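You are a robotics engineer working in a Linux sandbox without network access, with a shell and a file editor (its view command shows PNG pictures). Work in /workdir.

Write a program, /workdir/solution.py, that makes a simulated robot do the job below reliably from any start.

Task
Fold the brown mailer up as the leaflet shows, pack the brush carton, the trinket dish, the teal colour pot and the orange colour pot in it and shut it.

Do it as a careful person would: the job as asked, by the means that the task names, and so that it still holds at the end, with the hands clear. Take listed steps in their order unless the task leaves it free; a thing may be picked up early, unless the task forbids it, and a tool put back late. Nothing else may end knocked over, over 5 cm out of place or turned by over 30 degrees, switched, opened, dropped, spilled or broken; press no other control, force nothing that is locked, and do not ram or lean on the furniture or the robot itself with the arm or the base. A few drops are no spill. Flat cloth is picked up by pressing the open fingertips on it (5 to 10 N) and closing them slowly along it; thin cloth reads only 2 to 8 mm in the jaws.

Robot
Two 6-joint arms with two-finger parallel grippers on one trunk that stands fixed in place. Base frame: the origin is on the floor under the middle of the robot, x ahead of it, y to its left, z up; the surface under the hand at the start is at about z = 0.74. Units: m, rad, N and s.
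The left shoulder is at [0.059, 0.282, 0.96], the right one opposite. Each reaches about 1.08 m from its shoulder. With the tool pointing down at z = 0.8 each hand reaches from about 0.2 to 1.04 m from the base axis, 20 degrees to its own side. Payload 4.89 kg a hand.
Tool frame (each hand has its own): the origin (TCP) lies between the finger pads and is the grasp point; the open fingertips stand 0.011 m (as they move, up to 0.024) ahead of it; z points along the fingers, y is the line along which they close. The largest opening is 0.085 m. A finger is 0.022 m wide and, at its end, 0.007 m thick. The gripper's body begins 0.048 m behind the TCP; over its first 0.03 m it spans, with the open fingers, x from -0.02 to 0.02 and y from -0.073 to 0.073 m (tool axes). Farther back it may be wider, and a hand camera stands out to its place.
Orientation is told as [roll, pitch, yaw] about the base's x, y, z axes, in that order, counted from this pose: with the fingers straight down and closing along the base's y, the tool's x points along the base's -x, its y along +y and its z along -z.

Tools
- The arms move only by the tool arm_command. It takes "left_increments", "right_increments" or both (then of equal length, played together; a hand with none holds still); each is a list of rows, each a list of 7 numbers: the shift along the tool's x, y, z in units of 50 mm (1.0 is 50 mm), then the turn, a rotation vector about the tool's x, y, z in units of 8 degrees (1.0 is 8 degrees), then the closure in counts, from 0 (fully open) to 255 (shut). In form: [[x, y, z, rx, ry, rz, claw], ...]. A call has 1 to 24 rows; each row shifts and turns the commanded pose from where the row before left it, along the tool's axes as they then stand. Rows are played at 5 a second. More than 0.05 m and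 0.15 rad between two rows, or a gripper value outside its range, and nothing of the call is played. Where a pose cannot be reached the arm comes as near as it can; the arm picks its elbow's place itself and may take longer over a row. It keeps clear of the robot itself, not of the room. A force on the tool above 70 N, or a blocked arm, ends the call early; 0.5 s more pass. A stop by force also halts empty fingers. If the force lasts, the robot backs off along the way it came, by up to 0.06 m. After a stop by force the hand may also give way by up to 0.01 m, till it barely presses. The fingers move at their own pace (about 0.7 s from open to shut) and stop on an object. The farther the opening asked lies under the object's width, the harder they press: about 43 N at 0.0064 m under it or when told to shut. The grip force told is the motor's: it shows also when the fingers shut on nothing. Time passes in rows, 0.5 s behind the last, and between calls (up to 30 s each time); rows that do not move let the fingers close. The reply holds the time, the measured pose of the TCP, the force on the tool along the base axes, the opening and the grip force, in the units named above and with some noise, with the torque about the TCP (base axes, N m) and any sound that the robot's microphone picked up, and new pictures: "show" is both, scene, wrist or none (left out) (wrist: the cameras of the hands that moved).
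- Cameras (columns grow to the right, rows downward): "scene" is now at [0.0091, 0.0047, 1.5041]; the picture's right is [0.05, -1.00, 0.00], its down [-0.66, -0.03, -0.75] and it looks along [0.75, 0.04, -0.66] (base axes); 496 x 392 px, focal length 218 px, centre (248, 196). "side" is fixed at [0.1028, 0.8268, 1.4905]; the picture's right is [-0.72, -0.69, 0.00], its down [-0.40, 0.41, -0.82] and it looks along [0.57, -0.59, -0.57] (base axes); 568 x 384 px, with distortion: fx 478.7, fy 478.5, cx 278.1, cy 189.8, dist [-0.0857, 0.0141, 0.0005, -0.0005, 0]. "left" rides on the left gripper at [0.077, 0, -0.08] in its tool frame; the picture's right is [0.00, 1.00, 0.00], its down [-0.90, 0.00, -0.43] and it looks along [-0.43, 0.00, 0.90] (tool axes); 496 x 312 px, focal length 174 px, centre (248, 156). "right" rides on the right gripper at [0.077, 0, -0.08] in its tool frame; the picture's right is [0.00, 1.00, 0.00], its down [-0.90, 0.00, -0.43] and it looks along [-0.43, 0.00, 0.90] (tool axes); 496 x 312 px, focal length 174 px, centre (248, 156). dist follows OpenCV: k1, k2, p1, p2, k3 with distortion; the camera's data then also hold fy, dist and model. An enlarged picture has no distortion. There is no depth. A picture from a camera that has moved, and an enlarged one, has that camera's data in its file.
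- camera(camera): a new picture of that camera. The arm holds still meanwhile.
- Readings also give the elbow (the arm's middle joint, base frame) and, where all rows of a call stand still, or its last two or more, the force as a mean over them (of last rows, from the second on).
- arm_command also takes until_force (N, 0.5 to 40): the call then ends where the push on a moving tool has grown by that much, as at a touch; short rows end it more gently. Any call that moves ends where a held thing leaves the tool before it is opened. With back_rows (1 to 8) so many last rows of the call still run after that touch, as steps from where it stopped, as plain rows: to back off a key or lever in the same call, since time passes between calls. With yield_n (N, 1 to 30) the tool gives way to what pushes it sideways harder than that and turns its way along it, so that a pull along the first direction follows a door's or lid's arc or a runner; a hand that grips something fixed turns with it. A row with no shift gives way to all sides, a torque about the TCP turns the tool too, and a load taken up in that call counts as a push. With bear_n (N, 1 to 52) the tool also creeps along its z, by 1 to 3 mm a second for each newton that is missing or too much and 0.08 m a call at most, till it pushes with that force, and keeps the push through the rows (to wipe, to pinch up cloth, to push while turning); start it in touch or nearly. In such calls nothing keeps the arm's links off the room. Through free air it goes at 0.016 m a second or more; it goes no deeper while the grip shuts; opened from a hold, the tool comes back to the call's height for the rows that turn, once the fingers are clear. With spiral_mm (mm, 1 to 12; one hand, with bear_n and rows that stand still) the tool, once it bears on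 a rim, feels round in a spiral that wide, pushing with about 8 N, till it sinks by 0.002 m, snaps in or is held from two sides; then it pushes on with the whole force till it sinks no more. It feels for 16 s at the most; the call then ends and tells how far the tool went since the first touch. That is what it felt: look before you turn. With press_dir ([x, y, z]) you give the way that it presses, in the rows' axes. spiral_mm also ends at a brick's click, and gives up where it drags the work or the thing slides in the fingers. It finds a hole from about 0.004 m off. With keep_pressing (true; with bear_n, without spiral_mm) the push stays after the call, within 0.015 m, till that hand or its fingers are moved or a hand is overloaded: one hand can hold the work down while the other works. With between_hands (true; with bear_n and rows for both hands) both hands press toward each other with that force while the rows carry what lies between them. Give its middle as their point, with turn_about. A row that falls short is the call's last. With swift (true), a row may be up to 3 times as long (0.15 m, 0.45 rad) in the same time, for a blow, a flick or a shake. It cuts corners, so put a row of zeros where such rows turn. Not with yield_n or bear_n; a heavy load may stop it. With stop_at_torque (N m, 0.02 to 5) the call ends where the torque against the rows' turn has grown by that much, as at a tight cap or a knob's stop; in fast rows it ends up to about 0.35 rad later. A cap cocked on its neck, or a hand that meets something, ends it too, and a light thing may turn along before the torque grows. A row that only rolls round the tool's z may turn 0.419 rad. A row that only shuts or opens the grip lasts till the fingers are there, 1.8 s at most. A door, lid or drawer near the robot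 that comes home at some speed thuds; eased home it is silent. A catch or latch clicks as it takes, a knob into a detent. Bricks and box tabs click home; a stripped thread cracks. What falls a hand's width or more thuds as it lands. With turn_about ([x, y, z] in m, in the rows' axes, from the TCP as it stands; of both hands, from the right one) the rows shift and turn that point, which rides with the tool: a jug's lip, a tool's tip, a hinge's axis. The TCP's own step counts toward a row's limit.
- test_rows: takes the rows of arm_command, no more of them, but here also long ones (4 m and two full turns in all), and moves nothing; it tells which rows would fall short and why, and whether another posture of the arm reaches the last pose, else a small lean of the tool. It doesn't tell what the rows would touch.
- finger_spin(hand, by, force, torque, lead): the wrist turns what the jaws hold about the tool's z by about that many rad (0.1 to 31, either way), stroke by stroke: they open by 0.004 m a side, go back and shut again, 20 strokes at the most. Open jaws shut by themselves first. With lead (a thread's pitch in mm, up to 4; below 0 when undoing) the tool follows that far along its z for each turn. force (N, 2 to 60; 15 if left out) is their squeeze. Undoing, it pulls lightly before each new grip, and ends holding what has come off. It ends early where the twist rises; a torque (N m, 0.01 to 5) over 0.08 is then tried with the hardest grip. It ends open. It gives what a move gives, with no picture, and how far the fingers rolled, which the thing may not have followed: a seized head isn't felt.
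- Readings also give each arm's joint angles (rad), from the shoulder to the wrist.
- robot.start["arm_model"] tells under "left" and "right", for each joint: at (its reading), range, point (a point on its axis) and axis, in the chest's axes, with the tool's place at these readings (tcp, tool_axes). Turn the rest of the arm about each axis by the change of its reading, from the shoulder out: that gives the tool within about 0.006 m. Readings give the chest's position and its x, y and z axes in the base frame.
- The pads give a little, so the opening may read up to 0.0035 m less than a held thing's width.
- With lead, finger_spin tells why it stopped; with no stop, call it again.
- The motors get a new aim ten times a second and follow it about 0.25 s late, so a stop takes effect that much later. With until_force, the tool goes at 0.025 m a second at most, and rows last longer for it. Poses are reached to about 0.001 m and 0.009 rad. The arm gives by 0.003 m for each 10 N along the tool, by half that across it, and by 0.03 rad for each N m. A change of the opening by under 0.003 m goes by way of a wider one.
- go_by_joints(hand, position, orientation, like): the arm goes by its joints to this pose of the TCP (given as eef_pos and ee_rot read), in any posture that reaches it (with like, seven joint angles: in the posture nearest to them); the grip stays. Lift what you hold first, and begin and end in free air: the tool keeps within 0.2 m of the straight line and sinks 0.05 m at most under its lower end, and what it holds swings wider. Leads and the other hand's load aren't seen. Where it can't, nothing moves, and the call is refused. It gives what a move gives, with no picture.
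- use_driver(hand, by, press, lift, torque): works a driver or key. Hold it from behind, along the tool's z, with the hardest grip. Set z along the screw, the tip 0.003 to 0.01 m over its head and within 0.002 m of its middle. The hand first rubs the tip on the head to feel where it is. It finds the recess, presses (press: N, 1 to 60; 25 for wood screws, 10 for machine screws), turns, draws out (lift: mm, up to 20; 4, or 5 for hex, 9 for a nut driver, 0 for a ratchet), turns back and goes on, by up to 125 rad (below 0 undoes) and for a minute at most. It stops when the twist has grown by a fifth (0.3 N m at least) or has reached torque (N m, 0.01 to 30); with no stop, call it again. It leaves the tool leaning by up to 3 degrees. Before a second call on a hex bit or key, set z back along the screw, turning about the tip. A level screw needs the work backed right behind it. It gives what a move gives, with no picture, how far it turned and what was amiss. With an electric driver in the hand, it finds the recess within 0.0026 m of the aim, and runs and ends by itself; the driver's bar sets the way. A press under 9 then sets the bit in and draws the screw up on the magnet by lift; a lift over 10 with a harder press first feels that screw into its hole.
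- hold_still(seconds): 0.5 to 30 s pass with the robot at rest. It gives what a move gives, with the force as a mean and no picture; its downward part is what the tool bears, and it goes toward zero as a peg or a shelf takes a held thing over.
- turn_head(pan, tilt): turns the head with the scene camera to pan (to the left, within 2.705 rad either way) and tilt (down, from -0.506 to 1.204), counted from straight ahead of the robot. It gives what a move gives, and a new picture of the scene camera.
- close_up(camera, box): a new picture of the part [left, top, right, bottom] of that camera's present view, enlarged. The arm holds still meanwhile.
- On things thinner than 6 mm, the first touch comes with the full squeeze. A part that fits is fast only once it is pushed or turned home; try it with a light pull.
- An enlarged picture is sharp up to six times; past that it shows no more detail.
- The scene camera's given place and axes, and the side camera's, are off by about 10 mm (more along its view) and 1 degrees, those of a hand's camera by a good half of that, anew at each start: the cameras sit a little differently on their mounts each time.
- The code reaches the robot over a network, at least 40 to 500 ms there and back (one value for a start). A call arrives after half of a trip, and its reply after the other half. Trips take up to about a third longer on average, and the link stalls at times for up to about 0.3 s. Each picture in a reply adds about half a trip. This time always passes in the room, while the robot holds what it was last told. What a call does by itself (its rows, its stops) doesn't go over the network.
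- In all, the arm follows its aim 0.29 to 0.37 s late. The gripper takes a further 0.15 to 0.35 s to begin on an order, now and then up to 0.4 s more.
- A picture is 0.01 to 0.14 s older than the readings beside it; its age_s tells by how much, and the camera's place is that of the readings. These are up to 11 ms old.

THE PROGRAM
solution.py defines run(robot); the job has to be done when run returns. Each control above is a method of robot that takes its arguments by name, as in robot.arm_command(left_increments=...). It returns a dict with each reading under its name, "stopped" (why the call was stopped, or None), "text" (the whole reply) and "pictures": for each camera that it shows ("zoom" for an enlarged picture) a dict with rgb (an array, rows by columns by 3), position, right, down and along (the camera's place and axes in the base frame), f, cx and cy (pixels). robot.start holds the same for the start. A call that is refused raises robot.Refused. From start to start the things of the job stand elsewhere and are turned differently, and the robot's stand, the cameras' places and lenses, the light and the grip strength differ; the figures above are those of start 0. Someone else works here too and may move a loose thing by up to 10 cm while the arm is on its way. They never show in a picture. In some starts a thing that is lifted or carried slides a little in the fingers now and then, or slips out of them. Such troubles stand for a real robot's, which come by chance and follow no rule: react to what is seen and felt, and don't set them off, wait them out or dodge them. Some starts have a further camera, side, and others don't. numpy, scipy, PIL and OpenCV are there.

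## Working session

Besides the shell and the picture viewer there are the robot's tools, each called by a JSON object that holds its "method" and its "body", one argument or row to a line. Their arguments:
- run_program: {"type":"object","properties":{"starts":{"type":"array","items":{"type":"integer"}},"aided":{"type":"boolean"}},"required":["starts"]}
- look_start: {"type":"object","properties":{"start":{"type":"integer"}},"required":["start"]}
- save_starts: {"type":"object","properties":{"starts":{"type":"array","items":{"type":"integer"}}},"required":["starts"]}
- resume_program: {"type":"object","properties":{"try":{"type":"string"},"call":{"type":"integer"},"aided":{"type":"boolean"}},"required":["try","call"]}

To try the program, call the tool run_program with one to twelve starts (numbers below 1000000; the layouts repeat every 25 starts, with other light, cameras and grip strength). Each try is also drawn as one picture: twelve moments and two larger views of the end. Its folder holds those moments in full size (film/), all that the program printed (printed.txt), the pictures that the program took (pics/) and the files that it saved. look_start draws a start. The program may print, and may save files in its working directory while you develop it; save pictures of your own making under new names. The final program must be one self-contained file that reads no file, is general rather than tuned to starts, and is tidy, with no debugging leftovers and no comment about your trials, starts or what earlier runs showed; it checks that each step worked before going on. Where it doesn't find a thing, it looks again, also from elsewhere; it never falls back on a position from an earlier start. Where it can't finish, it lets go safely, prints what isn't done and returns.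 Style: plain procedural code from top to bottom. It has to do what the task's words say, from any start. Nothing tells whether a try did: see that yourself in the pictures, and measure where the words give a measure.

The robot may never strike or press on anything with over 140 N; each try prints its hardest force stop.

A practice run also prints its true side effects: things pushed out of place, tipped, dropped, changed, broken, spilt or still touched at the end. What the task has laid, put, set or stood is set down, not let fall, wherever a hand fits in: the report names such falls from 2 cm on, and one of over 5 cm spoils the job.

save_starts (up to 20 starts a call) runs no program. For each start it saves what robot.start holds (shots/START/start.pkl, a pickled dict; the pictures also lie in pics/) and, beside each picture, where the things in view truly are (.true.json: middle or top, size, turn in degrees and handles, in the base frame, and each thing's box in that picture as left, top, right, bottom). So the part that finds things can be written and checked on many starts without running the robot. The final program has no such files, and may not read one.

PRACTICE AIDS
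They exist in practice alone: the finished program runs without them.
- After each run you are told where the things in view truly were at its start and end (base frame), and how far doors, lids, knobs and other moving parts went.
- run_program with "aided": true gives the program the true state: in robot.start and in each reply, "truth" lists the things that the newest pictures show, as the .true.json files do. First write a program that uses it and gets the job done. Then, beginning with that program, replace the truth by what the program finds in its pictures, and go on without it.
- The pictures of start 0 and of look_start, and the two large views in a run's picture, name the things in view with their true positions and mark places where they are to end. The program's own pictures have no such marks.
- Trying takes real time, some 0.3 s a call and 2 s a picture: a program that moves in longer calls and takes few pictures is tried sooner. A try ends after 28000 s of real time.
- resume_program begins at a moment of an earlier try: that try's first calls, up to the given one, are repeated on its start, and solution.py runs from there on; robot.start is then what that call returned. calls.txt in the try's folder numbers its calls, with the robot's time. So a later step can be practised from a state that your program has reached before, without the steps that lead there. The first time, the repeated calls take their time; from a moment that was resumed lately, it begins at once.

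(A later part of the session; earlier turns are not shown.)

```bash
cd /workdir && cat dev/p4.py
```

```text
# ---------------------------------------------------------------- folding the tray

def pin(hand, u, v, camera, lean, toward):
    """Pins the mailer to the table with shut fingertips."""
    move(hand, at(hand, u, v, 18, camera, lean, toward))
    move(hand, at(hand, u, v, 5, camera, lean, toward), step=6)
    hold_down(hand)


def bear_down(hand, newtons):
    for _ in range(5):
        missing = newtons - force(hand)[2]
        if missing > 2:
            move(hand, raised(aim(hand), -min(0.4 * missing, 5)), step=2)


def tip_height(hand):
    position, axes, opening = measured(hand)
    return position[2] + axes[2, 2] * tip_length(opening) - TABLE_Z


def approach(way):
    """Takes the hands along poses that depend on the mailer's place, and follows if it has moved meanwhile."""
    move_both(way())
    for _ in range(3):
        if observe() < 5:
            return
        move_both({hand: poses[-1:] for hand, poses in way().items()})
    raise Trouble("the mailer does not lie still")


def pin_base(hand):
    approach(lambda: {hand: [at(hand, 25, -2, 130, -45, 15, -20)]})
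    pin(hand, 25, -2, -45, 15, -20)


def unpin(hand):
    move(hand, raised(aim(hand), 135))
    rest(hand)


def is_near(name, angle, tolerance):
    return abs(state["folds"][name] - angle) <= tolerance


def hold_front_wall(hand, shift=0):
    """Takes hold of the standing front wall and slides the box home, or so far to the hand's side of that."""
    def astride(height):
        return backed(opened(at(hand, 46, -58.5, 36, 0, 25, -9), 24), height)

    approach(lambda: {hand: [astride(110)]})
    move(hand, astride(30), astride(0), step=25)
    set_jaws(hand, 0)
    expect(1 < jaws(hand) < 6, "the fingers have missed the front wall")
    if shift or not is_home(7, 12, 3):
        state["box"] = state["home"] + Y * SIDE[hand] * shift
        move(hand, opened(astride(0), 0), step=10, twist=3)


def release_front_wall(hand):
    set_jaws(hand, 24)
    move(hand, backed(aim(hand), 50), opened(at(hand, 150, -70, 125, 0, 25, -9), 24))


def slide_box(hand, shift=0):
    if shift or not is_home(7, 12, 3):
        hold_front_wall(hand, shift)
        release_front_wall(hand)


def get_set(*panels):
    """Before a fold: the items out of the way, the box at home, the hands beside it and the panels' angles known."""
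    make_room()
    slide_box("left")
    rest(*HANDS)
    observe({name: state["folds"].get(name, 0) for name in panels})


def behind_front_wall(angle, u, radius=42, lean=0):
    return at("right", u, *swung((-56, 0), radius, 180 - angle), -90, lean, -90, offset=(-11, 0, 0))


def raise_front_wall():
    """The front wall lies over the table's edge: a slanted finger lifts it and folds it well past upright, as it springs back."""
    make_room()
    bring_home()
    approach(lambda: {"left": [at("left", 15, 25, 110, 0, 25, 20)], "right": [at("right", 30, -150, 110, -90, 20, -90)]})
    expect(is_home(12, 25, 7), "the blank has been moved")
    pin("left", 15, 25, 0, 25, 20)
    move("right", behind_front_wall(20, 30, 85, 35), behind_front_wall(-12, 30, 68, 35))
    move("right", *[behind_front_wall(angle, np.interp(angle, [40, 110], [30, 50]), np.interp(angle, [-12, 15, 50], [52, 48, 42]),
                                      np.interp(angle, [30, 80], [35, 0])) for angle in np.linspace(-12, 150, 24)], step=8)
    wait(3)
    move("right", *[behind_front_wall(angle, 50) for angle in range(140, 70, -15)], at("right", 50, -100, 110, -90))
    move("left", raised(aim("left"), 110))
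    rest(*HANDS)
    observe({"front wall": 84, "left front ear": -10, "right front ear": -10})
    expect(is_near("front wall", 88, 22), "the front wall does not stand")


def lifting_base(angle, opening=0):
    """The right hand holding the front wall while the base swings up about the back crease."""
    lean = angle * 0.44
    v, z = swung((56, 0), 114, 180 - angle) + 12 * unit(90 - lean)
    return at("right", 50, v, z, 0, lean, 90, opening)


def behind_lid(angle):
    """The right fingertips under the lid, sliding in toward the back wall as both swing up."""
    stages = [20, 90, 105, 120, 135, 145, 160]
    radius = np.interp(angle, stages, [172, 170, 160, 120, 72, 46, 42])
    lean = np.interp(angle, stages, [65, 60, 50, 35, 20, 10, 5])
    u = np.interp(angle, stages, [65, 65, 62, 55, 45, 35, 30])
    out = unit(angle - 90)
    v, z = swung((56, 0), radius, angle) + out * (1 + 11 * abs(out[0]) + 7 * abs(out[1]) * np.sin(np.radians(lean)))
    return at("right", u, v, z, -90, lean, 0)


def crease_back_wall():
    """Nothing gets under the flat lid, so the back wall is pinned and the base swung up instead: the lid then lifts off the table."""
    approach(lambda: {"right": [at("right", 50, -57, 100, opening=35)]})
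    move("right", at("right", 50, -57, 13, opening=35), step=20)
    set_jaws("right", 0)
    expect(1 < jaws("right") < 6, "the fingers have missed the front wall")
    state["box"] = state["home"]
    move("right", lifting_base(0), step=10)
    approach(lambda: {"left": [at("left", 60, 82, 100, 0, 25, 0)]})
    pin("left", 60, 82, 0, 25, 0)
    move("right", *[lifting_base(angle) for angle in range(7, 64, 7)])
    wait(1)
    move("right", *[lifting_base(angle) for angle in range(56, 27, -7)])
    move("left", raised(aim("left"), 30), at("left", 150, 60, 90, 0, 25, 0))
    move_both({"right": [lifting_base(angle) for angle in (21, 14, 7, 0)], "left": [at("left", 130, -5, 60, 0, 35, 0)]})
    pin("left", 130, -5, 0, 35, 0)
    set_jaws("right", 28)
    move("right", at("right", 50, -58, 100, opening=28))
    rest("right")
    observe({"back wall": 22})
    expect(state["folds"]["back wall"] > 19, "the lid has not lifted far enough off the table")


def fold_back_wall():
    """Swings the lid and the back wall far over the base, then does the front wall again, so that both stay upright."""
    get_set("back wall")
    if state["folds"]["back wall"] <= 19:
        crease_back_wall()
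    else:
        move("left", at("left", 130, -5, 100, 0, 35, 0))
        pin("left", 130, -5, 0, 35, 0)
    move("right", at("right", 200, 60, 130, -90, 10, 0), at("right", 160, 225, 90, -90, 50, 0), at("right", 110, 225, 42, -90, 65, 0))
    move("right", at("right", 65, 222, 42, -90, 65, 0), step=20)
    move("right", *[behind_lid(angle) for angle in [*range(20, 91, 7), *np.arange(96, 160, 4.5)]])
    wait(8)
    move("right", *[behind_lid(angle) for angle in range(150, 69, -10)], at("right", 200, 150, 170, -90, 40, 0), ready("right"))
    move("right", at("right", 40, -110, 130, -90), at("right", 40, -100, 45, -90))
    move("right", *[behind_front_wall(angle, 40) for angle in np.linspace(70, 159, 13)])
    wait(8)
    move("right", *[behind_front_wall(angle, 40) for angle in range(150, 70, -15)], at("right", 40, -100, 110, -90))
    move("left", raised(aim("left"), 110))
    rest(*HANDS)
    observe({"back wall": 92, "lid": 0, "front wall": 93, **{f"{hand} {end} ear": -20 for hand in HANDS for end in ("front", "back")}})
    expect(is_near("back wall", 93, 10) and is_near("front wall", 93, 10), "the front and back walls do not stand upright")


def behind_flap(hand, hinge, end, radius, z, angle, lean, toward, gap=0):
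    """Shut fingertips on the outer face of an upright flap that is turned in by an angle, at the front (-1) or back (1) end."""
    out = unit(end * (90 - angle))
    axes = at(hand, 0, 0, 0, -90, lean, toward)[1]
    u, v = swung(hinge, radius, -end * angle) + out * (1 + gap + tip_extent(axes, level(box_bearing(hand, bearing(out)))))
    return at(hand, u, v, z, -90, lean, toward)


def behind_ear(hand, end, angle, gap=0):
    toward = end * np.interp(angle, [-35, 0, 45, 90, 165], [55, 30, 10, -5, -25] if end < 0 else [38, 25, 3, -10, -25])
    lean = 40 if end < 0 else np.interp(angle, [-30, 0, 60, 110], [41, 48, 48, 40])
    return behind_flap(hand, (88.3, end * 57), end, 33, 12, angle, lean, toward, gap)


def fold_ears(hand):
    """Turns the two ears of one side in, far enough for them to spring back to square."""
    ears = {f"{hand} back ear": 1, f"{hand} front ear": -1}
    get_set(*ears)
    pin_base(OTHER[hand])
    for end in (end for name, end in ears.items() if state["folds"][name] <= 55):
        start, finish = behind_ear(hand, end, -30, 10), behind_ear(hand, end, 75, 5)
        move(hand, raised(backed(start, 60), 40), backed(start, 60), start)
        move(hand, *[behind_ear(hand, end, angle) for angle in np.linspace(-30, 166, 21)])
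        wait(1)
        move(hand, *[behind_ear(hand, end, angle) for angle in np.linspace(166, 85, 6)], finish, backed(finish, 60), raised(backed(finish, 60), 60))
    rest(hand)
    unpin(OTHER[hand])
    observe({"back wall": 85, "front wall": 85, **dict.fromkeys(ears, 90)})
    expect(all(state["folds"][name] > 55 for name in ears), f"the {hand} ears have not turned in")


def crease_side(hand):
    """Wedges the edge of the flat side flap off the table, so that a finger can get under it."""
    def at_edge(u, z):
        return at(hand, u, 0, z, offset=(-11, 0, 0))

    for radius in (49.5, 48, 46.5):
        move(hand, at_edge(218, 100), at_edge(214, 20))
        move(hand, at_edge(213, 6), at_edge(212, -1), at_edge(147.5 + radius, -1), step=3)
        move(hand, *[at_edge(*swung((147.5, -1), radius, angle)) for angle in [1.5, 3, 4.5, *np.arange(6, 56, 2.5)]])
        move(hand, at_edge(190, 48), at_edge(222, 45))
        rest(hand)
        observe({f"{hand} inner wall": 20})
        if state["folds"][f"{hand} inner wall"] > 5:
            return
    raise Trouble(f"the {hand} side flap has not lifted")


def under_side(hand, u, z, lean):
    """The inner edge of the shut fingertips at a point, the wrist leaning outward."""
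    return at(hand, u, -10, z, 0, lean, 0, offset=(-11, 0, 0))


def lift_side(hand):
    """Gets under the side flap and swings it up by its far edge, so that it stays well off the table."""
    move(hand, under_side(hand, 218, 100, 15), under_side(hand, 218, 40, 15))
    move(hand, under_side(hand, 214, 11, 22), under_side(hand, 197, 11, 22), step=10)
    way = [under_side(hand, *swung((90.8, 1), np.interp(angle, [10, 40], [103, 97]), angle), np.interp(angle, [10, 60], [25, 35]))
           for angle in range(10, 91, 8)]
    move(hand, *way, *way[-3:3:-2])


def stand_side(hand):
    """Pushes the outer wall upright and slides up over its top, which tips the inner wall over the ears."""
    move(hand, under_side(hand, 185, 75, 35), under_side(hand, 170, 24, 35))
    move(hand, *[under_side(hand, *swung((91.8, 1), 46, angle), 35) for angle in range(30, 91, 10)], step=10)
    move(hand, *[under_side(hand, u, z, 35) for u, z in ((91.8, 59), (86, 68), (80, 69))], step=4)


def press_ridge(hand):
    """Folds the stiffer of the two creases along the top of the wall by rolling the fingertips over it under load."""
    def on_ridge(u, z, lean):
        return at(hand, u, -10, z, 0, lean, 0)

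    move(hand, on_ridge(88, 62, 30), step=3)
    move(hand, on_ridge(88, 58, 28), on_ridge(87, 54, 23), on_ridge(86, 48, 20), step=2, twist=4)
    move(hand, on_ridge(86.5, 45, 10), on_ridge(88, 44, 0), step=2, twist=4)
    bear_down(hand, 30)
    if tip_height(hand) > 58:
        bear_down(hand, 52)
    wait(2)
    move(hand, on_ridge(88, 66, 10), on_ridge(120, 85, 20), on_ridge(170, 90, 20), step=15)


def astride_side(hand, u, z, lean, opening):
    """The outer fingertip's pad at a point, the jaws closing across the side wall."""
    return at(hand, u, 0, z, -90, lean, 0, opening, (0, SIDE[hand] * opening / 2, 0))


def close_side(hand):
    """Takes the sprung double wall between the fingers and stands it up over the ears."""
    move(hand, astride_side(hand, 185, 70, 30, 38), astride_side(hand, 170, 42, 35, 38))
    move(hand, astride_side(hand, 92.5, 45, 35, 38), step=10)
    move(hand, *[astride_side(hand, 92.4, *stage) for stage in ((38, 25, 36), (28, 12, 32), (20, 0, 24))], step=4, twist=4)


def squeeze_side(hand):
    """Squeezes the double wall shut, easing it up if its edge jams on the base, and drags it down, so that the tabs find their slots."""
    for opening in (16, 10, 6, 2):
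        move(hand, astride_side(hand, min(92.3, 88.5 + opening / 2), 16, 0, opening), step=3)
    for z in (20, 23, 26):
        if jaws(hand) > 9:
            move(hand, astride_side(hand, 89.5, z, 0, 2))
    thickness = jaws(hand)
    for z in (9, 3, -2, -7):
        if state["clicks"] < 2 and force(hand)[2] < 34:
            move(hand, astride_side(hand, 89.5, z, 0, 2), step=2)
    move(hand, astride_side(hand, 105, max(tip_height(hand) - 2, 4), 0, 33))
    move(hand, astride_side(hand, 105, 25, 0, 70))
    move(hand, raised(aim(hand), 80))
    expect(4 < thickness < 12, f"the {hand} wall has not closed over the ears")


def lock_side(hand):
    """Presses on the double wall until its two tabs click into the base."""
    move(hand, at(hand, 88.5, -10, 105))
    move(hand, at(hand, 88.5, -10, 62), step=15)
    move(hand, at(hand, 88.5, -10, 51), step=2)
    for newtons in (15, 25, 40):
        if state["clicks"] < 2:
            bear_down(hand, newtons)
    locked = state["clicks"] >= 2 or tip_height(hand) < 55.6
    move(hand, at(hand, 88.5, -10, 130))
    expect(locked, f"the tabs of the {hand} wall have not clicked in")


def fold_side(hand):
    get_set(f"{hand} outer wall")
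    pin_base(OTHER[hand])
    if state["folds"][f"{hand} outer wall"] < 25:
        crease_side(hand)
        lift_side(hand)
    state["folds"].update({f"{hand} outer wall": 52, f"{hand} wall top": 40, f"{hand} inner wall": 50})
    stand_side(hand)
    press_ridge(hand)
    state["clicks"] = 0
    close_side(hand)
    squeeze_side(hand)
    lock_side(hand)
    rest(hand)
    unpin(OTHER[hand])
    state["folds"].update({f"{hand} {panel}": 90 for panel in ("wall top", "inner wall", "front ear", "back ear")})
    observe({f"{hand} outer wall": 90, "back wall": 90, "lid": state["folds"]["lid"]})
    expect(is_near(f"{hand} outer wall", 90, 8), f"the {hand} wall does not stay upright")
```

```bash
cd /workdir && ls runs/095_start20 runs/095_start20/film; sed -n 60,130p runs/095_start20/calls.txt | cut -c1-220; ls runs/095_start20/pics | wc -l; cat dev/tr.py | head -40; cat dev/build.sh
```

```text
runs/095_start20:
calls.txt
film
film.png
pics
printed.txt
solution.py

runs/095_start20/film:
00_0s.png
01_20s.png
02_30s.png
03_50s.png
04_68s.png
05_85s.png
06_100s.png
07_117s.png
08_140s.png
09_166s.png
10_184s.png
11_207s.png
60 78.6 s arm_command
61 79.8 s arm_command
62 81.2 s arm_command
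63 82.6 s arm_command
64 83.9 s arm_command
65 85.3 s arm_command
66 87.8 s arm_command
67 88.0 s close_up
68 88.2 s close_up
69 88.5 s close_up
70 89.6 s close_up
71 89.8 s camera
72 90.1 s camera
73 93.1 s arm_command
74 94.5 s arm_command
75 95.7 s arm_command
76 95.8 s close_up
77 96.0 s camera
78 96.3 s camera
79 97.7 s arm_command
80 99.5 s arm_command
81 105.2 s arm_command
82 107.1 s arm_command
83 108.3 s hold_still
84 109.5 s arm_command
85 110.9 s arm_command
86 114.4 s arm_command
87 115.6 s arm_command
88 117.0 s arm_command
89 120.8 s arm_command
90 124.5 s arm_command
91 126.0 s arm_command
92 127.0 s arm_command
93 127.2 s close_up
94 127.4 s camera
95 127.7 s camera
96 128.0 s close_up
97 128.3 s close_up
98 128.5 s close_up
99 128.9 s close_up
100 129.1 s camera
101 129.4 s camera
102 130.7 s hold_still
103 131.9 s arm_command
104 133.3 s arm_command
105 136.2 s arm_command
106 138.3 s arm_command
107 139.7 s arm_command
108 142.6 s arm_command
109 146.2 s arm_command
110 147.8 s arm_command
111 148.9 s arm_command
112 149.1 s close_up
113 149.3 s camera
114 149.6 s camera
115 149.9 s close_up
116 150.1 s close_up
117 150.4 s close_up
118 150.8 s close_up
119 151.0 s camera
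120 151.3 s camera
121 152.6 s hold_still
122 153.8 s arm_command
123 156.2 s arm_command
124 159.0 s arm_command
125 160.2 s arm_command
126 161.7 s arm_command
127 165.6 s arm_command
128 169.3 s arm_command
129 170.8 s arm_command
130 172.6 s arm_command
162
import sys,re
for l in open(f'/workdir/runs/{sys.argv[1]}/log.txt'):
    l=l.rstrip()
    if l.startswith('    '):
        a=dict(re.findall(r'(\w+)=(\S+)',l)); f=re.search(r'f\[(.*?)\]',l).group(1).split(); d=re.search(r'd\[(.*?)\]',l).group(1).split()
        g=lambda *k:next((a[x] for x in k if x in a),'-')
        print(l.split()[0][:3]+l.split()[0][-3:],'dz',d[2],'f',f[1],f[2],re.search(r' w\S+',l).group(0),'/'.join([g('low','row'),g('lwt','rwt'),g('liw','riw')]),g('bw'))
    else: print(l[:110])
#!/bin/bash
# usage: build.sh [STOP] [RESUME_DIR STEP]
cd /workdir; cat dev/p[0-9]*.py dev/debug.py > solution.py; echo "STOP=${1:-99}" >> solution.py
if [ -n "$2" ]; then echo "RESUME=('$2',$3)" >> solution.py; grep "^$3 " runs/$2/log.txt; else echo "RESUME=None" >> solution.py; fi
```

```bash
cd /workdir && cat dev/p5.py; cat dev/debug.py; cat dev/mont.py; cat dev/off.py
```

```text
# ---------------------------------------------------------------- packing

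# Each item is gripped this high over its underside, the wrist pitched toward the hand's camera. In the box it is tilted
# about its lower edge, so that the hand's knuckles stay clear of the nearest wall.
PACKING = {
    "teal pot": {"hand": "right", "grip": 10, "pitch": 15, "spot": (52, 21), "camera": -90, "tilt": 18, "toward": 180},
    "orange pot": {"hand": "right", "grip": 10, "pitch": 15, "spot": (52, -21), "camera": -90, "tilt": 18, "toward": 180},
    "brush carton": {"hand": "left", "grip": 8, "pitch": 0, "spot": (21, 34), "camera": 0, "tilt": 24, "toward": -90},
    "trinket dish": {"hand": "left", "grip": 7, "pitch": 10, "spot": (18, -13), "camera": -90, "tilt": 0, "toward": 0}}


def pose_in_box(name):
    plan, half = PACKING[name], ITEMS[name]["size"][1] / 2
    hand, (u, v) = plan["hand"], plan["spot"]
    camera, toward = box_bearing(hand, plan["camera"]), box_bearing(hand, plan["toward"])
    tilt = turn(level(toward + 90), plan["tilt"])
    underside = box_point(SIDE[hand] * u, v, 3) + half * (level(toward) - tilt @ level(toward))
    return grip_pose(name, underside, tilt @ hand_axes(camera, plan["pitch"], camera), tilt @ Z)


def put_in(name):
    hand, (u, v) = PACKING[name]["hand"], PACKING[name]["spot"]
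    grip = pick(name, True)
    camera = box_bearing(hand, PACKING[name]["camera"])
    carry(hand, grip_pose(name, box_point(SIDE[hand] * 235, 0, 35), hand_axes(camera, PACKING[name]["pitch"], camera)))
    observe()
    down = pose_in_box(name)
    above = box_point(SIDE[hand] * u / 2, min(v, 0) - 10, 108), down[1], grip[2]
    move(hand, (box_point(SIDE[hand] * 175, -15, 108), down[1], grip[2]), above, opened(raised(down, 50), grip[2]), step=25)
    put_down(name, down)
    move(hand, opened(above, aim(hand)[2]), step=20)


def look_inside(hand, names):
    """The places of those of the named items that are in the box. One that shows from neither side may be lying askew."""
    places, views, middle = {}, [], state["box"][:2]
    for u, v in ((70, -28), (110, -65)):
        if len(places) < len(names):
            move(hand, at(hand, u, v, 130, 180, 20, 0))
            wait()
            views.append(look(hand))
        for name in names:
            place = None if name in places else spot_item(name, views[-1:], middle - (65, 130), middle + (65, 130))
            if place is not None and is_in_box(place) and all(distance(place, other) > 12 for other in places.values()):
                places[name] = place
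    rest(hand)
    strays = [place for place in stray_patches(views[0], places) if abs(in_box_frame(place)[0]) < 68]
    for name in names:
        if name not in places and strays:
            strays.sort(key=lambda place: off_its_spot(name, place))
            places[name] = strays.pop(0)
    return places


def pin_side_wall(hand):
    """Pins the box by the top of a side wall, beside the lid's way."""
    approach(lambda: {hand: [under_side(hand, 150, 100, 20)]})
    move(hand, under_side(hand, 88, 66, 20), step=15)
    move(hand, under_side(hand, 88, 57, 20), step=2)
    hold_down(hand)
    expect(tip_height(hand) > 46, "the finger has missed the side wall")


def slide_to_spot(name, place):
    """Drags an item in the box under a fingertip; a long one is squared up against the back wall."""
    def on_top(u, v, z):
        lean = np.array([-u / 6, -(v + 20) / 2.8])
        pose = at(hand, u, v, z, -90, np.linalg.norm(lean), bearing(lean))
        return raised(pose, tip_extent(pose[1], Z))

    hand, (length, width, _) = PACKING[name]["hand"], ITEMS[name]["size"]
    start, goal = in_box_frame(place) * (SIDE[hand], 1), np.add(PACKING[name]["spot"], (0, 8 * (length > width)))
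    pin_side_wall(OTHER[hand])
    move(hand, at(hand, 150, -25, 150, -90), on_top(*start, 130), on_top(*start, 70))
    z = 62
    for u, v in np.linspace(start, goal, 2 + int(distance(start, goal) / 6)):
        move(hand, on_top(u, v, z), step=6)
        while force(hand)[2] < 4 and z > 2:
            z -= 2
            move(hand, on_top(u, v, z))
    move(hand, on_top(*goal, z + 10), on_top(*goal, 130), at(hand, 150, -25, 150, -90))
    move(OTHER[hand], backed(aim(OTHER[hand]), 60))
    rest(*HANDS)


def draw_in(name, place):
    """Takes a long item that leans on a side wall between the fingers, draws it in and lays it flat."""
    def astride(u, z, lean, opening):
        return at(hand, u, v, z, camera, np.hypot(lean, 10), bearing((lean, -10)), opening)

    hand, width = PACKING[name]["hand"], ITEMS[name]["size"][1]
    u, v = in_box_frame(place) * (SIDE[hand], 1)
    camera = -SIDE[hand] * wrap(place[2] - box_bearing(hand, 0), 180)
    pin_side_wall(OTHER[hand])
    above = astride(u - 20, 140, -20, width + 22)
    move(hand, lane(hand, above), above)
    move(hand, astride(u, 26, -20, width + 22), step=15)
    set_jaws(hand, width - 8)
    expect(abs(jaws(hand) - width) < 4.5, f"the fingers have missed the {name}")
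    move(hand, astride(24, 29, -20, width - 8), astride(24, 9, 15, width - 8), step=8, twist=5)
    set_jaws(hand, width + 15)
    move(hand, raised(aim(hand), 130))
    move(OTHER[hand], backed(aim(OTHER[hand]), 60))
    rest(*HANDS)


def off_its_spot(name, place):
    """How far an item in the box, or an end of a long one, lies from where it belongs."""
    length, width, _ = ITEMS[name]["size"]
    offset = in_box_frame(place) * (SIDE[PACKING[name]["hand"]], 1) - PACKING[name]["spot"]
    return max(np.linalg.norm(offset), (length - width) * abs(unit(place[2] - state["box"][2])[0]) * 0.7)


def is_stowed(name):
    """Looks for an item in the box. If it has fallen in, it and any that it has shifted are slid to their spots."""
    names = [other for other in PACKING if other == name or other not in state["items"]]
    for tolerance in range(11, 21, 2):
        places = look_inside(PACKING[name]["hand"], names)
        astray = [other for other in names if other in places and off_its_spot(other, places[other]) > tolerance]
        if name not in places or not astray:
            return name in places
        stray, place = astray[-1], places[astray[-1]]
        if stray == "brush carton" and max(abs(in_box_frame(point)[0]) for point in footprint(stray, place)) > 102:
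            draw_in(stray, place)
        else:
            slide_to_spot(stray, place)
        observe()
    raise Trouble("the things in the box do not lie in order")


def lies_free(name):
    """Whether an item lies neither in the box nor close beside it."""
    return all((abs(in_box_frame(point)) > (105, 75)).any() for point in footprint(name, state["items"][name]))


def pack(name):
    """Puts an item in the box. If it slips and comes to lean on the outside, the box is drawn away from it."""
    hand = PACKING[name]["hand"]
    for _ in range(4):
        missing = survey(state["items"])
        observe()
        if name not in missing and lies_free(name):
            if choose_grip(name, state["items"][name], True) is None:
                clear_away(name)
                continue
            put_in(name)
        if is_stowed(name):
            slide_box(hand)
            del state["items"][name]
            return
        if is_home():
            slide_box(OTHER[hand], 55)
    raise Trouble(f"the {name} is not in the box")


# ---------------------------------------------------------------- shutting

def behind_wing(hand, angle, gap=0):
    return behind_flap(hand, (82.2, 62), 1, 36, 88, angle, 50, np.interp(angle, [0, 45, 90, 175], [25, 3, -10, -35]), gap)


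def fold_wing(hand):
    """Turns a wing flat against the upright lid, so that it springs back to a little past square and will pass inside the wall."""
    hold_front_wall(OTHER[hand])
    start, finish = behind_wing(hand, 0, 10), behind_wing(hand, 70, 8)
    move(hand, at(hand, 210, 40, 150, -90, 40, 10), backed(start, 40), start)
    move(hand, *[behind_wing(hand, angle) for angle in np.linspace(0, 178, 22)])
    wait(3)
    move(hand, *[behind_wing(hand, angle) for angle in np.linspace(178, 80, 7)], finish, backed(finish, 60))
    release_front_wall(OTHER[hand])
    rest(*HANDS)
    observe({f"{hand} wing": 95, "lid": state["folds"]["lid"]})
    expect(state["folds"][f"{hand} wing"] > 75, f"the {hand} wing has not turned in")


def lid_edge(lid):
    """(v, z) of the crease between the lid and its tuck flap."""
    return swung((59.8, 55.3), 109.4, 90 + lid)


def on_tuck_flap(lid, tuck, opening=0, radius=22):
    return opened(at("right", 35, *swung(lid_edge(lid), radius, 90 + lid + tuck), 0, lid + tuck, -90), opening)


def pulling_lid(lid, down, lean, opening, gap=0):
    """The far right fingertip on the back of the lid, so far down from its edge."""
    far = swung(lid_edge(lid), down, lid - 90) + unit(lid) * (1 + gap)
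    return at("right", 0, *swung(far, -opening / 2, lean), 0, lean, -90, opening)


def astride_lid(lid, tuck, down_flap, down_lid):
    """One right fingertip outside the tuck flap and the other on the lid, each so far from the crease between them."""
    span = down_lid * unit(lid - 90) + unit(lid) - down_flap * unit(90 + lid + tuck) - unit(lid + tuck)
    return pulling_lid(lid, down_lid, bearing(span), np.linalg.norm(span))


def fold_tuck_flap():
    get_set("lid")
    hold_front_wall("left")
    above = at("right", 170, 20, 260, 0, 10, 0)
    move("right", above, at("right", 35, 50, 270, opening=40), on_tuck_flap(-4, 4, 40, 85), on_tuck_flap(-4, 4, 40))
    set_jaws("right", 0)
    expect(1 < jaws("right") < 6, "the fingers have missed the tuck flap")
    move("right", *[on_tuck_flap(np.interp(angle, [0, 105], [-4, -14]), angle) for angle in np.linspace(5, 105, 15)])
    wait(1)
    move("right", *[on_tuck_flap(np.interp(angle, [55, 105], [-4, -14]), angle) for angle in np.linspace(98, 57, 7)])
    set_jaws("right", 40)
    move("right", on_tuck_flap(-4, 57, 40, 80), above)
    release_front_wall("left")
    rest(*HANDS)
    observe({"tuck flap": 55, "lid": 0})
    expect(state["folds"]["tuck flap"] > 35, "the tuck flap has not turned in")


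def shut_lid():
    """One finger pulls the lid down; half way the other takes the tuck flap and keeps it turned in till it is behind the front wall."""
    rest(*HANDS)
    observe({"lid": state["folds"]["lid"]})
    pin_side_wall("left")
    lid = state["folds"]["lid"]
    start = pulling_lid(lid, 20, np.interp(lid, [10, 40], [0, -20]), 75, 12)
    above = raised(start, TABLE_Z + 240 - start[0][2]), at("right", 170, 0, 230, -45, opening=75)
    move("right", *above[::-1], raised(start, 50))
    move("right", start, step=15)
    move("right", *[pulling_lid(angle, 20, np.interp(angle, [10, 40], [0, -20]), 72) for angle in np.linspace(min(lid, 40), 48, 7)], step=10)
    move("right", pulling_lid(48, 20, -20, 50), step=4)
    for stage in ((50, 78, 32, 28), (53, 96, 31, 40), (60, 100, 29, 39), (66, 100, 27, 38), (71, 98, 24, 36), (76, 96, 19, 34), (80, 94, 13, 32)):
        move("right", astride_lid(*stage), step=8)
    set_jaws("right", 70)
    move("right", opened(at("right", 0, -50, 200), 70), above[1])
    move("left", backed(aim("left"), 60))
    rest(*HANDS)
    state["folds"]["tuck flap"] = 92
    observe({"back wall": 90, "lid": 74})
    expect(state["folds"]["lid"] > 66, "the tuck flap has not gone in")


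def press_lid():
    approach(lambda: {"right": [at("right", 0, -35, 125, -45)]})
    move("right", at("right", 0, -35, 95, -45), at("right", 0, -35, 56, -45), step=5)
    wait(3)
    move("right", at("right", 0, -35, 125, -45), step=10)
    rest("right")
    observe({"lid": 90})
    expect(state["folds"]["back wall"] + state["folds"]["lid"] > 172, "the lid does not stay shut")


# ---------------------------------------------------------------- the job

def begin(robot):
    state.update(robot=robot, clicks=0, carried=None, pressing=None, slipped={}, seats={}, folds={}, items={}, box=np.array([800.0, 0, 0]), edge=0)
    state["mounts"] = {camera: np.zeros(6) for camera in ("scene",) + HANDS}
    state["head view"] = as_view(robot.start["pictures"]["scene"], "scene")
    note(robot.start)
    state["aim"] = {hand: measured(hand) for hand in HANDS}
    state["readings"] = dict.fromkeys(HANDS, 1)
    chest = np.array(robot.start["chest position"])
    state["shoulders"] = {hand: (chest + robot.start["arm_model"][hand]["point"][0]) * 1000 for hand in HANDS}


def put_back():
    """Takes an item that is still held back to where it was picked up."""
    if state["carried"]:
        (name, grip), state["carried"] = state["carried"], None
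        hand = PACKING[name]["hand"]
        if jaws(hand) > grip[2] + 3:
            high = raised(aim(hand), max(0, TABLE_Z + 110 - aim(hand)[0][2]))
            move(hand, high, lane(hand, high), lane(hand, raised(grip, 60)), raised(grip, 60), step=25)
            put_down(name, grip)
        else:
            state["slipped"][name] = aim(hand)[0]


def withdraw(hand):
    """Opens a hand that holds something, backs it out along its fingers and takes it up and to its own side."""
    if jaws(hand) > aim(hand)[2] + 1:
        set_jaws(hand, min(jaws(hand) + 22, OPEN))
    if aim(hand)[0][2] < TABLE_Z + 160:
        tries(move, hand, backed(aim(hand), 60))
        position, axes, opening = raised(aim(hand), max(0, TABLE_Z + 190 - aim(hand)[0][2]))
        tries(move, hand, (position + Y * SIDE[hand] * 50, axes, opening))
    move(hand, opened(aside(hand), aim(hand)[2]))


def let_go():
    """Brings the hands clear after a mishap."""
    tries(wait)
    tries(put_back)
    for hand in sorted(HANDS, key=lambda hand: -aim(hand)[0][2]):
        any(tries(withdraw, hand) for _ in range(3))


def tries(action, *arguments):
    """Gives whether an action has worked, and says why if not."""
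    try:
        action(*arguments)
        return True
    except (Trouble, state["robot"].Refused) as trouble:
        print(f"{action.__name__}: {trouble}")
        return False


def attempt(step, *arguments):
    """Does one step of the job, again if need be. Gives whether it has worked."""
    for _ in range(5):
        if tries(step, *arguments):
            return True
        let_go()
    return False


JOB = [(calibrate,), (take_stock,), (make_room,), (bring_home,), (raise_front_wall,), (fold_back_wall,),
       (fold_ears, "right"), (fold_ears, "left"), (fold_side, "left"), (fold_side, "right"), *[(pack, name) for name in PACKING],
       (fold_wing, "left"), (fold_wing, "right"), (fold_tuck_flap,), (shut_lid,), (press_lid,), (step_aside,)]


def run(robot):
    begin(robot)
    for done, task in enumerate(JOB):
        if not attempt(*task):
            print("Not done:", "; ".join(" ".join([step.__name__, *arguments]).replace("_", " ") for step, *arguments in JOB[done:]))
            return
    print("The mailer is folded, packed and shut.")


# ================= DEV ONLY
import pickle,sys,traceback,os
MAXFAIL=3
np.set_printoptions(precision=1,suppress=True,linewidth=200)
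def SIDEBOX():
    import json; p=json.load(open(f"/workdir/runs/{RESUME[0]}/pics/000_side.json"))
    l=(box_point(0,10,80)/1000-np.array(p["position"]))@np.stack([p["right"],p["down"],p["along"]],axis=1); c=np.array([p["cx"],p["cy"]])+p["f"]*l[:2]/l[2]
    return [max(0,c[0]-75),max(0,c[1]-70),c[0]+75,c[1]+60]
LIDLOG=(); LIDWATCH=(); TRACE=(); SPLIT=(); WATCH=(); WATCH_AT=(130,0,30)
DBG={"calls":0,"truth":[],"t":0,"n":0}
def log(*a):
    with open("log.txt","a") as f: print(*a,file=f)
class Proxy:
    def __init__(s,r): s.r=r; s.start=r.start; s.Refused=r.Refused
    def __getattr__(s,n):
        def f(**k):
            DBG["calls"]+=1; r=getattr(s.r,n)(**k)
            if r.get("truth") and n=="close_up": DBG["truth"]=r["truth"]
            if r.get("truth") and n=="camera": DBG["hand truth"]=r["truth"]
            for t in r.get("truth") or []:
                if t["name"] in("colour pot","brush carton","trinket dish") and "centre" in t:
                    c=np.array(t["centre"])*1000; K=DBG.setdefault("known",{}).setdefault(t["name"],[])
                    if all(np.linalg.norm(c-q)>8 for q in K):
                        if len(K)>=1+(t["name"]=="colour pot") and not state["carried"] and abs(in_box_frame(c)).max()>90: log(f"   MM #{DBG['calls']} {t['name']} now at",c,{k:v for k,v in t.items() if k not in("name","centre","size","box")})
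                        K.append(c)
            DBG["t"]=r.get("time_s",DBG["t"])
            odd=[l[:150] for l in r["text"].split("\n") if n=="arm_command" and any(w in l for w in ("reach","clear","short","heard","block"))]
            if (odd or r.get("stopped")) and not (r.get("stopped") and "held thing" in r["stopped"] and not state["carried"] and "heard" not in r["text"] and "squeeze_side" in [x.name for x in traceback.extract_stack()]):
                fr=[x for x in traceback.extract_stack() if x.name not in("f","move","move_both","set_jaws","<genexpr>")][-1]
                log(f"   !! #{DBG['calls']} {fr.name}:{fr.lineno}",(r.get("stopped") or "")[:110],*odd)
            return r
        return f
def short(n): return "".join(w[0] for w in n.split()) if n!="lid" else n
def true_box():
    T={t["name"]:t for t in DBG["truth"]}
    if "brown mailer" not in T: return None,{}
    m=T["brown mailer"]; A=[(0,0)]; B=[m["centre"][:2]]
    for k,p in {"front wall":(0,-56),"back wall":(0,56),"left outer wall":(-90.8,0),"right outer wall":(90.8,0)}.items():
        if "brown mailer "+k in T: A.append(p); B.append(T["brown mailer "+k]["pivot"][:2])
    A=np.array(A)@[1,1j]; B=np.array(B)@[1000,1000j]; z=((B-B.mean())*np.conj(A-A.mean())).sum()+4000*np.exp(1j*np.radians(m["yaw"])); z/=abs(z); c=B.mean()-z*A.mean()
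    return np.array([c.real,c.imag,np.degrees(np.angle(z))+90]),{k[13:].replace("lid wing","wing"):t["now"] for k,t in T.items() if k.startswith("brown mailer ") and "now" in t}
_fit=fit_mailer
def fit_mailer(*a,**k): DBG["share"]=_fit(*a,**k); return DBG["share"]
_views=mailer_views
def mailer_views():
    V=_views(); DBG["views"]=V; return V
_observe=observe
def observe(expected=None):
    import copy; before=copy.deepcopy({k:state[k] for k in("box","folds","mounts","edge")})
    try: return _observe(expected)
    finally:
        b,a=true_box(); DBG["n"]+=1; fr=[x for x in traceback.extract_stack() if x.name not in("observe",)][-1]
        s=f"  o{DBG['n']} #{DBG['calls']} {fr.name[:12]} s{DBG['share']:.2f} {state['box']}"
        if b is not None: s+=f" e{wrap(state['box']-b)}"
        s+="".join(f" {short(n)}={state['folds'][n]:.0f}"+(f"/{a[n]:.0f}" if n in a else "") for n in expected or {})
        s+="".join(f" ({short(n)} {v:.0f})" for n,v in a.items() if n not in(expected or {}) and abs(v-state['folds'].get(n,0))>4)
        log(s); pickle.dump((before,expected,[{**v,"rgb":np.uint8(np.clip(v["rgb"]*160,0,255))} for v in DBG["views"]],b,a),open(f"obs{DBG['n']:02d}.pkl","wb"))
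_mb=move_both
def move_both(ways,step=40,twist=8.4):
    fr=[x for x in traceback.extract_stack() if x.name not in("move","move_both","set_jaws")][-1]
    if fr.name in SPLIT and len(list(ways.values())[0])>1:
        for p in list(ways.values())[0]: move_both({list(ways)[0]:[p]},step,twist)
        return
    _mb(ways,step,twist)
    if fr.name in WATCH:
        h=list(ways)[0]; c=box_point(SIDE[h]*WATCH_AT[0],*WATCH_AT[1:]); look_closely(c-(60,70,35),c+(60,70,35)); b,a=true_box()
        d=measured(h)[0]-aim(h)[0]; log(f"    {fr.name[:7]}:{fr.lineno} #{DBG['calls']} d{d} f{force(h)} w{jaws(h):.1f}/h{tip_height(h):.1f}",*[f"{short(n)}={v:.0f}" for n,v in a.items() if n[0]==h[0] and n!="lid" or n in("back wall","front wall","lid","tuck flap")])
    if fr.name in LIDWATCH:
        c=box_point(0,10,70); look_closely(c-(90,130,70),c+(90,130,120)); b,a=true_box()
        try: state["robot"].close_up(camera="side",box=[int(n) for n in SIDEBOX()])
        except Exception: pass
        log(f"    {fr.name[:7]}:{fr.lineno} #{DBG['calls']} {''.join(h[0] for h in ways)} box{wrap(b-state['box']) if b is not None else ''} R d{measured('right')[0]-aim('right')[0]} f{force('right')} w{jaws('right'):.1f}/{aim('right')[2]:.0f} L f{force('left')}",*[f"{short(n)}={v:.0f}" for n,v in a.items() if n in("back wall","front wall","lid","tuck flap","left wing","right wing")])
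    if fr.name in LIDLOG: log(f"    {fr.name[:7]}:{fr.lineno} #{DBG['calls']} t{DBG['t']:.1f} R d{measured('right')[0]-aim('right')[0]} f{force('right')} w{jaws('right'):.1f}/{aim('right')[2]:.0f} g{state['reply']['right_gripper_force']:.0f} L f{force('left')} d{measured('left')[0]-aim('left')[0]}")
    if fr.name in TRACE and min(aim(h)[0][2] for h in ways)<772: log(f"    {fr.name[:8]}:{fr.lineno}",*[f"{h[0]} d{measured(h)[0]-aim(h)[0]} f{force(h)} l{np.hypot(*lean_and_yaw(aim(h)[1])[:2]):.0f}" for h in ways])
_inside=look_inside
def truth_in():
    T=[(t["name"],np.array(t["centre"])*1000,t) for t in DBG.get("hand truth",[]) if "centre" in t and t["name"] in("colour pot","brush carton","trinket dish")]
    return " ".join(f"{short(n)}{np.append(in_box_frame(p),p[2]-740).round().astype(int)}"+(f"t{t.get('tilt')}" if t.get("tilt") else "")+(f"y{wrap(t['yaw']-state['box'][2]-90,180):.0f}" if n[0]=="b" else "") for n,p,t in T if abs(in_box_frame(p)).max()<260)
def look_inside(hand,names):
    P=_inside(hand,names); log("  in",*[f"{short(n)}{in_box_frame(p).round().astype(int)}" for n,p in P.items()],"|",truth_in()); return P
_stray=stray_patches
def stray_patches(view,places):
    P=_stray(view,places)
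    if P: log("   SS stray",[in_box_frame(p).round() for p in P])
    return P
_slide=slide_to_spot
def slide_to_spot(name,place):
    log("   SS slide",name,f"#{DBG['calls']}"); _slide(name,place)
_draw=draw_in
def draw_in(name,place):
    log("   SS draw in",name,f"#{DBG['calls']}"); _draw(name,place)
DROP={}
_mb2=move_both
def move_both(ways,step=40,twist=8.4):
    st=[x.name for x in traceback.extract_stack() if x.name not in("move","move_both","set_jaws")]
    if st[-1]=="put_in" and state["carried"] and DROP.get(state["carried"][0]) and len(list(ways.values())[0])==3:
        name=state["carried"][0]; u=DROP[name].pop(0); h=PACKING[name]["hand"]; S=in_steps(ways,step,twist)[h]
        S=in_steps({h:list(ways.values())[0][:2]},5,twist)[h]; k=min(range(len(S)),key=lambda k:abs(SIDE[h]*in_box_frame(S[k][0]+S[k][1][:,2]*20)[0]-u))
        _mb2({h:S[:k+1][::-4][::-1]},26,9); c,state["carried"]=state["carried"],None; set_jaws(h,ITEMS[name]["size"][1]+6); wait(); state["carried"]=c
        set_jaws(h,ITEMS[name]["size"][1]-8); look_closely((state["edge"],-350,740),(900,350,800)); DBG["hand truth"]=DBG["truth"]; log("   DD dropped",name,u,"|",truth_in()); raise Trouble("dropped")
    _mb2(ways,step,twist)
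_hold=hold_down
def hold_down(hand):
    try: _hold(hand)
    finally: log(f"   hold {hand[0]} #{DBG['calls']} f{force(hand)} h{tip_height(hand):.1f}")
_letup=let_up
def let_up(hand):
    f,z,p=force(hand),aim(hand)[0][2],measured(hand)[0]-aim(hand)[0]; _letup(hand); log(f"   up {hand[0]} f{f} d{p} sunk{z+35-aim(hand)[0][2]:.1f}")
_check=check_aim
def check_aim(hand):
    fr=[x for x in traceback.extract_stack() if x.name not in("move","move_both","set_jaws","check_aim")][-1]
    d=(hand[0],state["readings"][hand],*(measured(hand)[0]-aim(hand)[0]).round(1),*np.degrees(Rotation.from_matrix(measured(hand)[1]@aim(hand)[1].T).as_rotvec()).round(2),round(np.linalg.norm(force(hand)),1),fr.name,fr.lineno); _check(hand)
    with open("aim.txt","a") as f: print(DBG["calls"],*d,file=f)
_park=park
def park(name):
    log("   PP park",name,state["items"][name]); _park(name)
_pick=pick
def pick(name,fp):
    g=_pick(name,fp); log("   pick",name,state["items"][name],f"cam {bearing(g[1][:,0]):.0f} z{g[0][2]-740:.0f} w{jaws(PACKING[name]['hand']):.1f}"); return g
DU={}
def shifted(f):
    def g(hand):
        b=state["box"]; state["box"]=np.append(box_point(SIDE[hand]*DU.get(hand,0),0)[:2],b[2]); f(hand); state["box"]=b
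    return g
press_ridge=shifted(press_ridge); stand_side=shifted(stand_side); lift_side=shifted(lift_side); close_side=shifted(close_side); squeeze_side=shifted(squeeze_side)
_expect=expect
def expect(c,m):
    if not c: log(f"   XX #{DBG['calls']}",m,[round(jaws(h),1) for h in HANDS],force("left"),force("right"))
    _expect(c,m)
def logged(step,k):
    def f(*a):
        log(f"{k} {step.__name__}{a or ''} #{DBG['calls']} t{DBG['t']:.0f}")
        pickle.dump(({k:v for k,v in state.items() if k!="robot"},DBG["calls"],DBG["n"]),open(f"state{k:02d}.pkl" if not os.path.exists(f"state{k:02d}.pkl") else f"state{k:02d}r.pkl","wb"))
        if k>=STOP: raise SystemExit
        try: return step(*a)
        except Trouble as t:
            log("   TT",t); DBG["fails"]=DBG.get("fails",0)+1
            if DBG["fails"]>MAXFAIL: print("TROUBLE",t); raise SystemExit
            raise
    f.__name__=step.__name__; return f
_run=run; _begin=begin
def run(robot):
    global begin,JOB
    JOB=[(logged(s[0],k),*s[1:]) for k,s in enumerate(JOB)]
    if RESUME:
        def begin(r):
            s,DBG["calls"],DBG["n"]=pickle.load(open(f"/workdir/runs/{RESUME[0]}/state{RESUME[1]:02d}.pkl","rb")); state.update(s,robot=r); state["slipped"]={}; state.setdefault("pressing",None)
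            if state["aim"] is None: note(r.start); state["aim"]={h:opened(measured(h),0) for h in HANDS}; state["readings"]=dict.fromkeys(HANDS,1)
        JOB=JOB[RESUME[1]:]
    try: _run(Proxy(robot))
    except SystemExit: pass
    except Trouble as t: print("TROUBLE",t)
    log("end",DBG["t"])
import sys,glob,cv2,numpy as np,os
# usage: mont.py run cols scale pattern...
run=sorted(glob.glob(f'/workdir/runs/{sys.argv[1]}*'))[-1] if sys.argv[1]!='last' else sorted(glob.glob('/workdir/runs/*'))[-1]
cols=int(sys.argv[2]); sc=float(sys.argv[3]); fs=[]
for p in sys.argv[4:]: fs+=sorted(glob.glob(f'{run}/pics/{p}*.png') or glob.glob(f'{run}/{p}*.png'))
ims=[]
for f in fs:
    im=cv2.imread(f); im=cv2.resize(im,None,fx=sc,fy=sc,interpolation=cv2.INTER_AREA if sc<1 else cv2.INTER_CUBIC)
    cv2.putText(im,os.path.basename(f)[:-4],(3,14),0,0.5,(0,0,255),1); ims.append(im)
H=max(i.shape[0] for i in ims); W=max(i.shape[1] for i in ims)
ims=[cv2.copyMakeBorder(i,0,H-i.shape[0],0,W-i.shape[1],0) for i in ims]
while len(ims)%cols: ims.append(ims[0]*0)
cv2.imwrite('/workdir/view/m.png',np.vstack([np.hstack(ims[i:i+cols]) for i in range(0,len(ims),cols)]))
print(run,len(fs))
import glob,json,cv2,numpy as np,os
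exec(''.join(open(f).read() for f in sorted(glob.glob('/workdir/dev/p[0-9]*.py'))))
np.set_printoptions(precision=1,suppress=True,linewidth=200)
def load(f):
    j=json.load(open(f[:-4]+'.json')); j['rgb']=cv2.imread(f)[...,::-1]; n=os.path.basename(f)[4:-4]
    return as_view(j,'scene' if n=='zoom' else n)
def pics(run): return [f for f in sorted(glob.glob(f'/workdir/runs/{run}/pics/*.png')) if not os.path.basename(f).startswith('000')]
def calib(run):
    state.update(folds={},items={},box=np.array([800.,0,0]),edge=0,mounts={c:np.zeros(6) for c in('scene',)+HANDS})
    F=pics(run); V=[load(f) for f in F[:3]]; state['edge']=table_edge(V); spot_mailer(V,range(-180,180,5)); fit_mailer(V,reaches=(20,12,6))
    V+=[load(f) for f in F[3:11]]; s=fit_mailer(V,reaches=(30,20,12,6,3,2),calibrate=('scene',)+HANDS); state['edge']=table_edge(V[:3]); return s
def obs(run,n,box,folds,exp):
    F=pics(run); k=[i for i,f in enumerate(F) if os.path.basename(f).startswith(f'{n:03d}')][0]
    state['box']=np.array(box,float); state['folds']={**folds,**exp}; V=[load(f) for f in F[k:k+3]]; L=list(exp)
    if L: fit_mailer(V,L,(12,6)); swing_panels(V,L)
    s=fit_mailer(V,L); print(run,n,f's{s:.2f}',state['box'],{k:round(state['folds'][k],1) for k in L}); return V
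SHUT={'front wall':86,'back wall':88,'lid':90,'tuck flap':92,**{f'{h} {p}':90 for h in HANDS for p in('outer wall','wall top','inner wall','front ear','back ear')},'left wing':95,'right wing':95}
import pickle
def make_state(run,step,call):
    old=pickle.load(open('/workdir/runs/078_start116/state17.pkl','rb'))[0]
    state.update(clicks=0,carried=None,slipped={},seats={},shoulders=old['shoulders'],clutter=np.array([[2000.,0]]),home=np.array([state['edge']+62,state['box'][1],0]),aim=None)
    b,f=state['box'],state['folds']; state['box'],state['folds']=np.array([800.,0,0]),{}
    state['head view']=load(f'/workdir/runs/{run}/pics/000_scene.png'); state['box'],state['folds']=b,f
    pickle.dump((dict(state),call,50),open(f'/workdir/runs/{run}/state{step:02d}.pkl','wb'))
```

```bash
cd /workdir && ls runs/095_start20/pics | grep png | tr '\n' ' '; echo; ls runs/095_start21/pics | grep png | tr '\n' ' '; echo; sed -n 150,250p runs/095_start21/calls.txt | awk '{printf "%s:%s:%s ", $1,$2,substr($4,1,4)}'
```

```text
000_left.png 000_right.png 000_scene.png 000_side.png 002_zoom.png 003_zoom.png 004_zoom.png 008_left.png 012_left.png 016_left.png 020_left.png 025_right.png 029_right.png 033_right.png 037_right.png 040_zoom.png 041_left.png 042_right.png 044_zoom.png 045_zoom.png 046_zoom.png 047_zoom.png 048_left.png 049_right.png 050_zoom.png 052_zoom.png 053_zoom.png 055_zoom.png 056_zoom.png 057_zoom.png 058_zoom.png 059_left.png 060_right.png 064_left.png 066_left.png 068_left.png 081_zoom.png 082_zoom.png 083_zoom.png 084_zoom.png 085_left.png 086_right.png 091_zoom.png 092_left.png 093_right.png 113_zoom.png 114_left.png 115_right.png 116_zoom.png 117_zoom.png 118_zoom.png 119_zoom.png 120_left.png 121_right.png 135_zoom.png 136_left.png 137_right.png 138_zoom.png 139_zoom.png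 140_zoom.png 141_zoom.png 142_left.png 143_right.png 156_zoom.png 157_left.png 158_right.png 159_zoom.png 160_zoom.png 161_zoom.png 162_zoom.png 164_left.png 165_right.png 177_zoom.png 178_left.png 179_right.png 180_zoom.png 181_zoom.png 182_zoom.png 183_zoom.png 185_left.png 186_right.png 
000_left.png 000_right.png 000_scene.png 000_side.png 002_zoom.png 003_zoom.png 004_zoom.png 008_left.png 012_left.png 016_left.png 020_left.png 026_right.png 030_right.png 034_right.png 038_right.png 041_zoom.png 042_left.png 043_right.png 045_zoom.png 046_zoom.png 047_zoom.png 048_zoom.png 050_left.png 051_right.png 052_zoom.png 053_zoom.png 054_zoom.png 056_zoom.png 057_zoom.png 058_zoom.png 059_zoom.png 061_left.png 062_right.png 067_zoom.png 068_left.png 069_right.png 080_zoom.png 081_left.png 082_right.png 087_zoom.png 088_left.png 089_right.png 098_zoom.png 099_left.png 100_right.png 105_zoom.png 106_left.png 107_right.png 117_zoom.png 118_left.png 119_right.png 124_zoom.png 125_left.png 126_right.png 134_zoom.png 135_left.png 136_right.png 139_zoom.png 140_zoom.png 141_zoom.png 142_zoom.png 143_left.png 144_right.png 146_zoom.png 148_left.png 149_right.png 163_zoom.png 164_left.png 165_right.png 168_zoom.png 169_zoom.png 170_zoom.png 171_zoom.png 172_left.png 173_right.png 175_zoom.png 176_left.png 177_right.png 180_zoom.png 181_left.png 182_right.png 187_zoom.png 188_left.png 189_right.png 208_zoom.png 209_left.png 210_right.png 219_zoom.png 220_zoom.png 221_zoom.png 222_zoom.png 223_left.png 224_right.png 225_zoom.png 226_zoom.png 227_zoom.png 228_zoom.png 229_left.png 230_right.png 235_zoom.png 236_zoom.png 237_zoom.png 239_zoom.png 240_left.png 241_right.png 242_zoom.png 243_zoom.png 244_zoom.png 245_zoom.png 246_left.png 247_right.png 252_zoom.png 253_zoom.png 254_zoom.png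 255_zoom.png 256_left.png 257_right.png 258_zoom.png 259_zoom.png 260_zoom.png 262_zoom.png 263_left.png 264_right.png 269_zoom.png 270_zoom.png 271_zoom.png 272_zoom.png 273_left.png 274_right.png 275_zoom.png 276_zoom.png 277_zoom.png 278_zoom.png 279_left.png 280_right.png 
150:215.6:clos 151:216.0:came 152:216.5:came 153:218.6:arm_ 154:220.2:arm_ 155:221.5:arm_ 156:225.0:arm_ 157:225.3:clos 158:225.8:came 159:226.2:came 160:227.9:arm_ 161:229.4:arm_ 162:231.9:arm_ 163:234.6:arm_ 164:236.3:hold 165:238.2:arm_ 166:239.3:arm_ 167:241.0:arm_ 168:243.7:arm_ 169:245.0:arm_ 170:246.5:arm_ 171:248.9:arm_ 172:251.2:arm_ 173:252.8:arm_ 174:256.9:arm_ 175:257.1:clos 176:257.6:came 177:258.0:came 178:259.7:hold 179:262.1:arm_ 180:264.1:arm_ 181:265.3:arm_ 182:267.0:arm_ 183:270.9:arm_ 184:272.8:arm_ 185:273.1:clos 186:273.5:clos 187:274.0:clos 188:275.6:clos 189:276.1:came 190:276.5:came 191:277.0:clos 192:277.5:clos 193:277.9:clos 194:278.5:clos 195:278.9:came 196:279.3:came 197:280.9:hold 198:281.9:arm_ 199:283.1:arm_ 200:284.2:arm_ 201:284.5:clos 202:284.9:clos 203:285.3:clos 204:286.9:clos 205:287.3:came 206:287.7:came 207:288.3:clos 208:288.7:clos 209:289.1:clos 210:289.7:clos 211:290.2:came 212:290.6:came 213:292.1:hold 214:293.2:arm_ 215:294.3:arm_ 216:295.4:arm_ 217:295.6:clos 218:296.1:clos 219:296.5:clos 220:298.1:clos 221:298.5:came 222:298.9:came 223:299.5:clos 224:299.9:clos 225:300.4:clos 226:300.9:clos 227:301.4:came 228:301.8:came 229:303.3:hold 230:304.4:arm_ 231:305.5:arm_ 232:306.6:arm_ 233:306.9:clos 234:307.3:clos 235:307.8:clos 236:309.3:clos 237:309.7:came 238:310.1:came 239:310.7:clos 240:311.1:clos 241:311.5:clos 242:312.1:clos 243:312.6:came 244:313.0:came 245:314.5:hold 246:315.6:arm_ 247:316.6:arm_ 
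```

```bash
cd /workdir && python dev/mont.py 095_start20 3 0.85 091_zoom 092_left 093_right film/06 film/07 113_zoom 114_left 115_right 117_zoom 135_zoom 139_zoom 142_left && cp view/m.png view/a.png && python dev/mont.py 095_start21 3 0.85 163_zoom 164_left 180_zoom 187_zoom 188_left 189_right 208_zoom 209_left 210_right 220_zoom 222_zoom 223_left
```

```text
/workdir/runs/095_start20 12
/workdir/runs/095_start21 12
```

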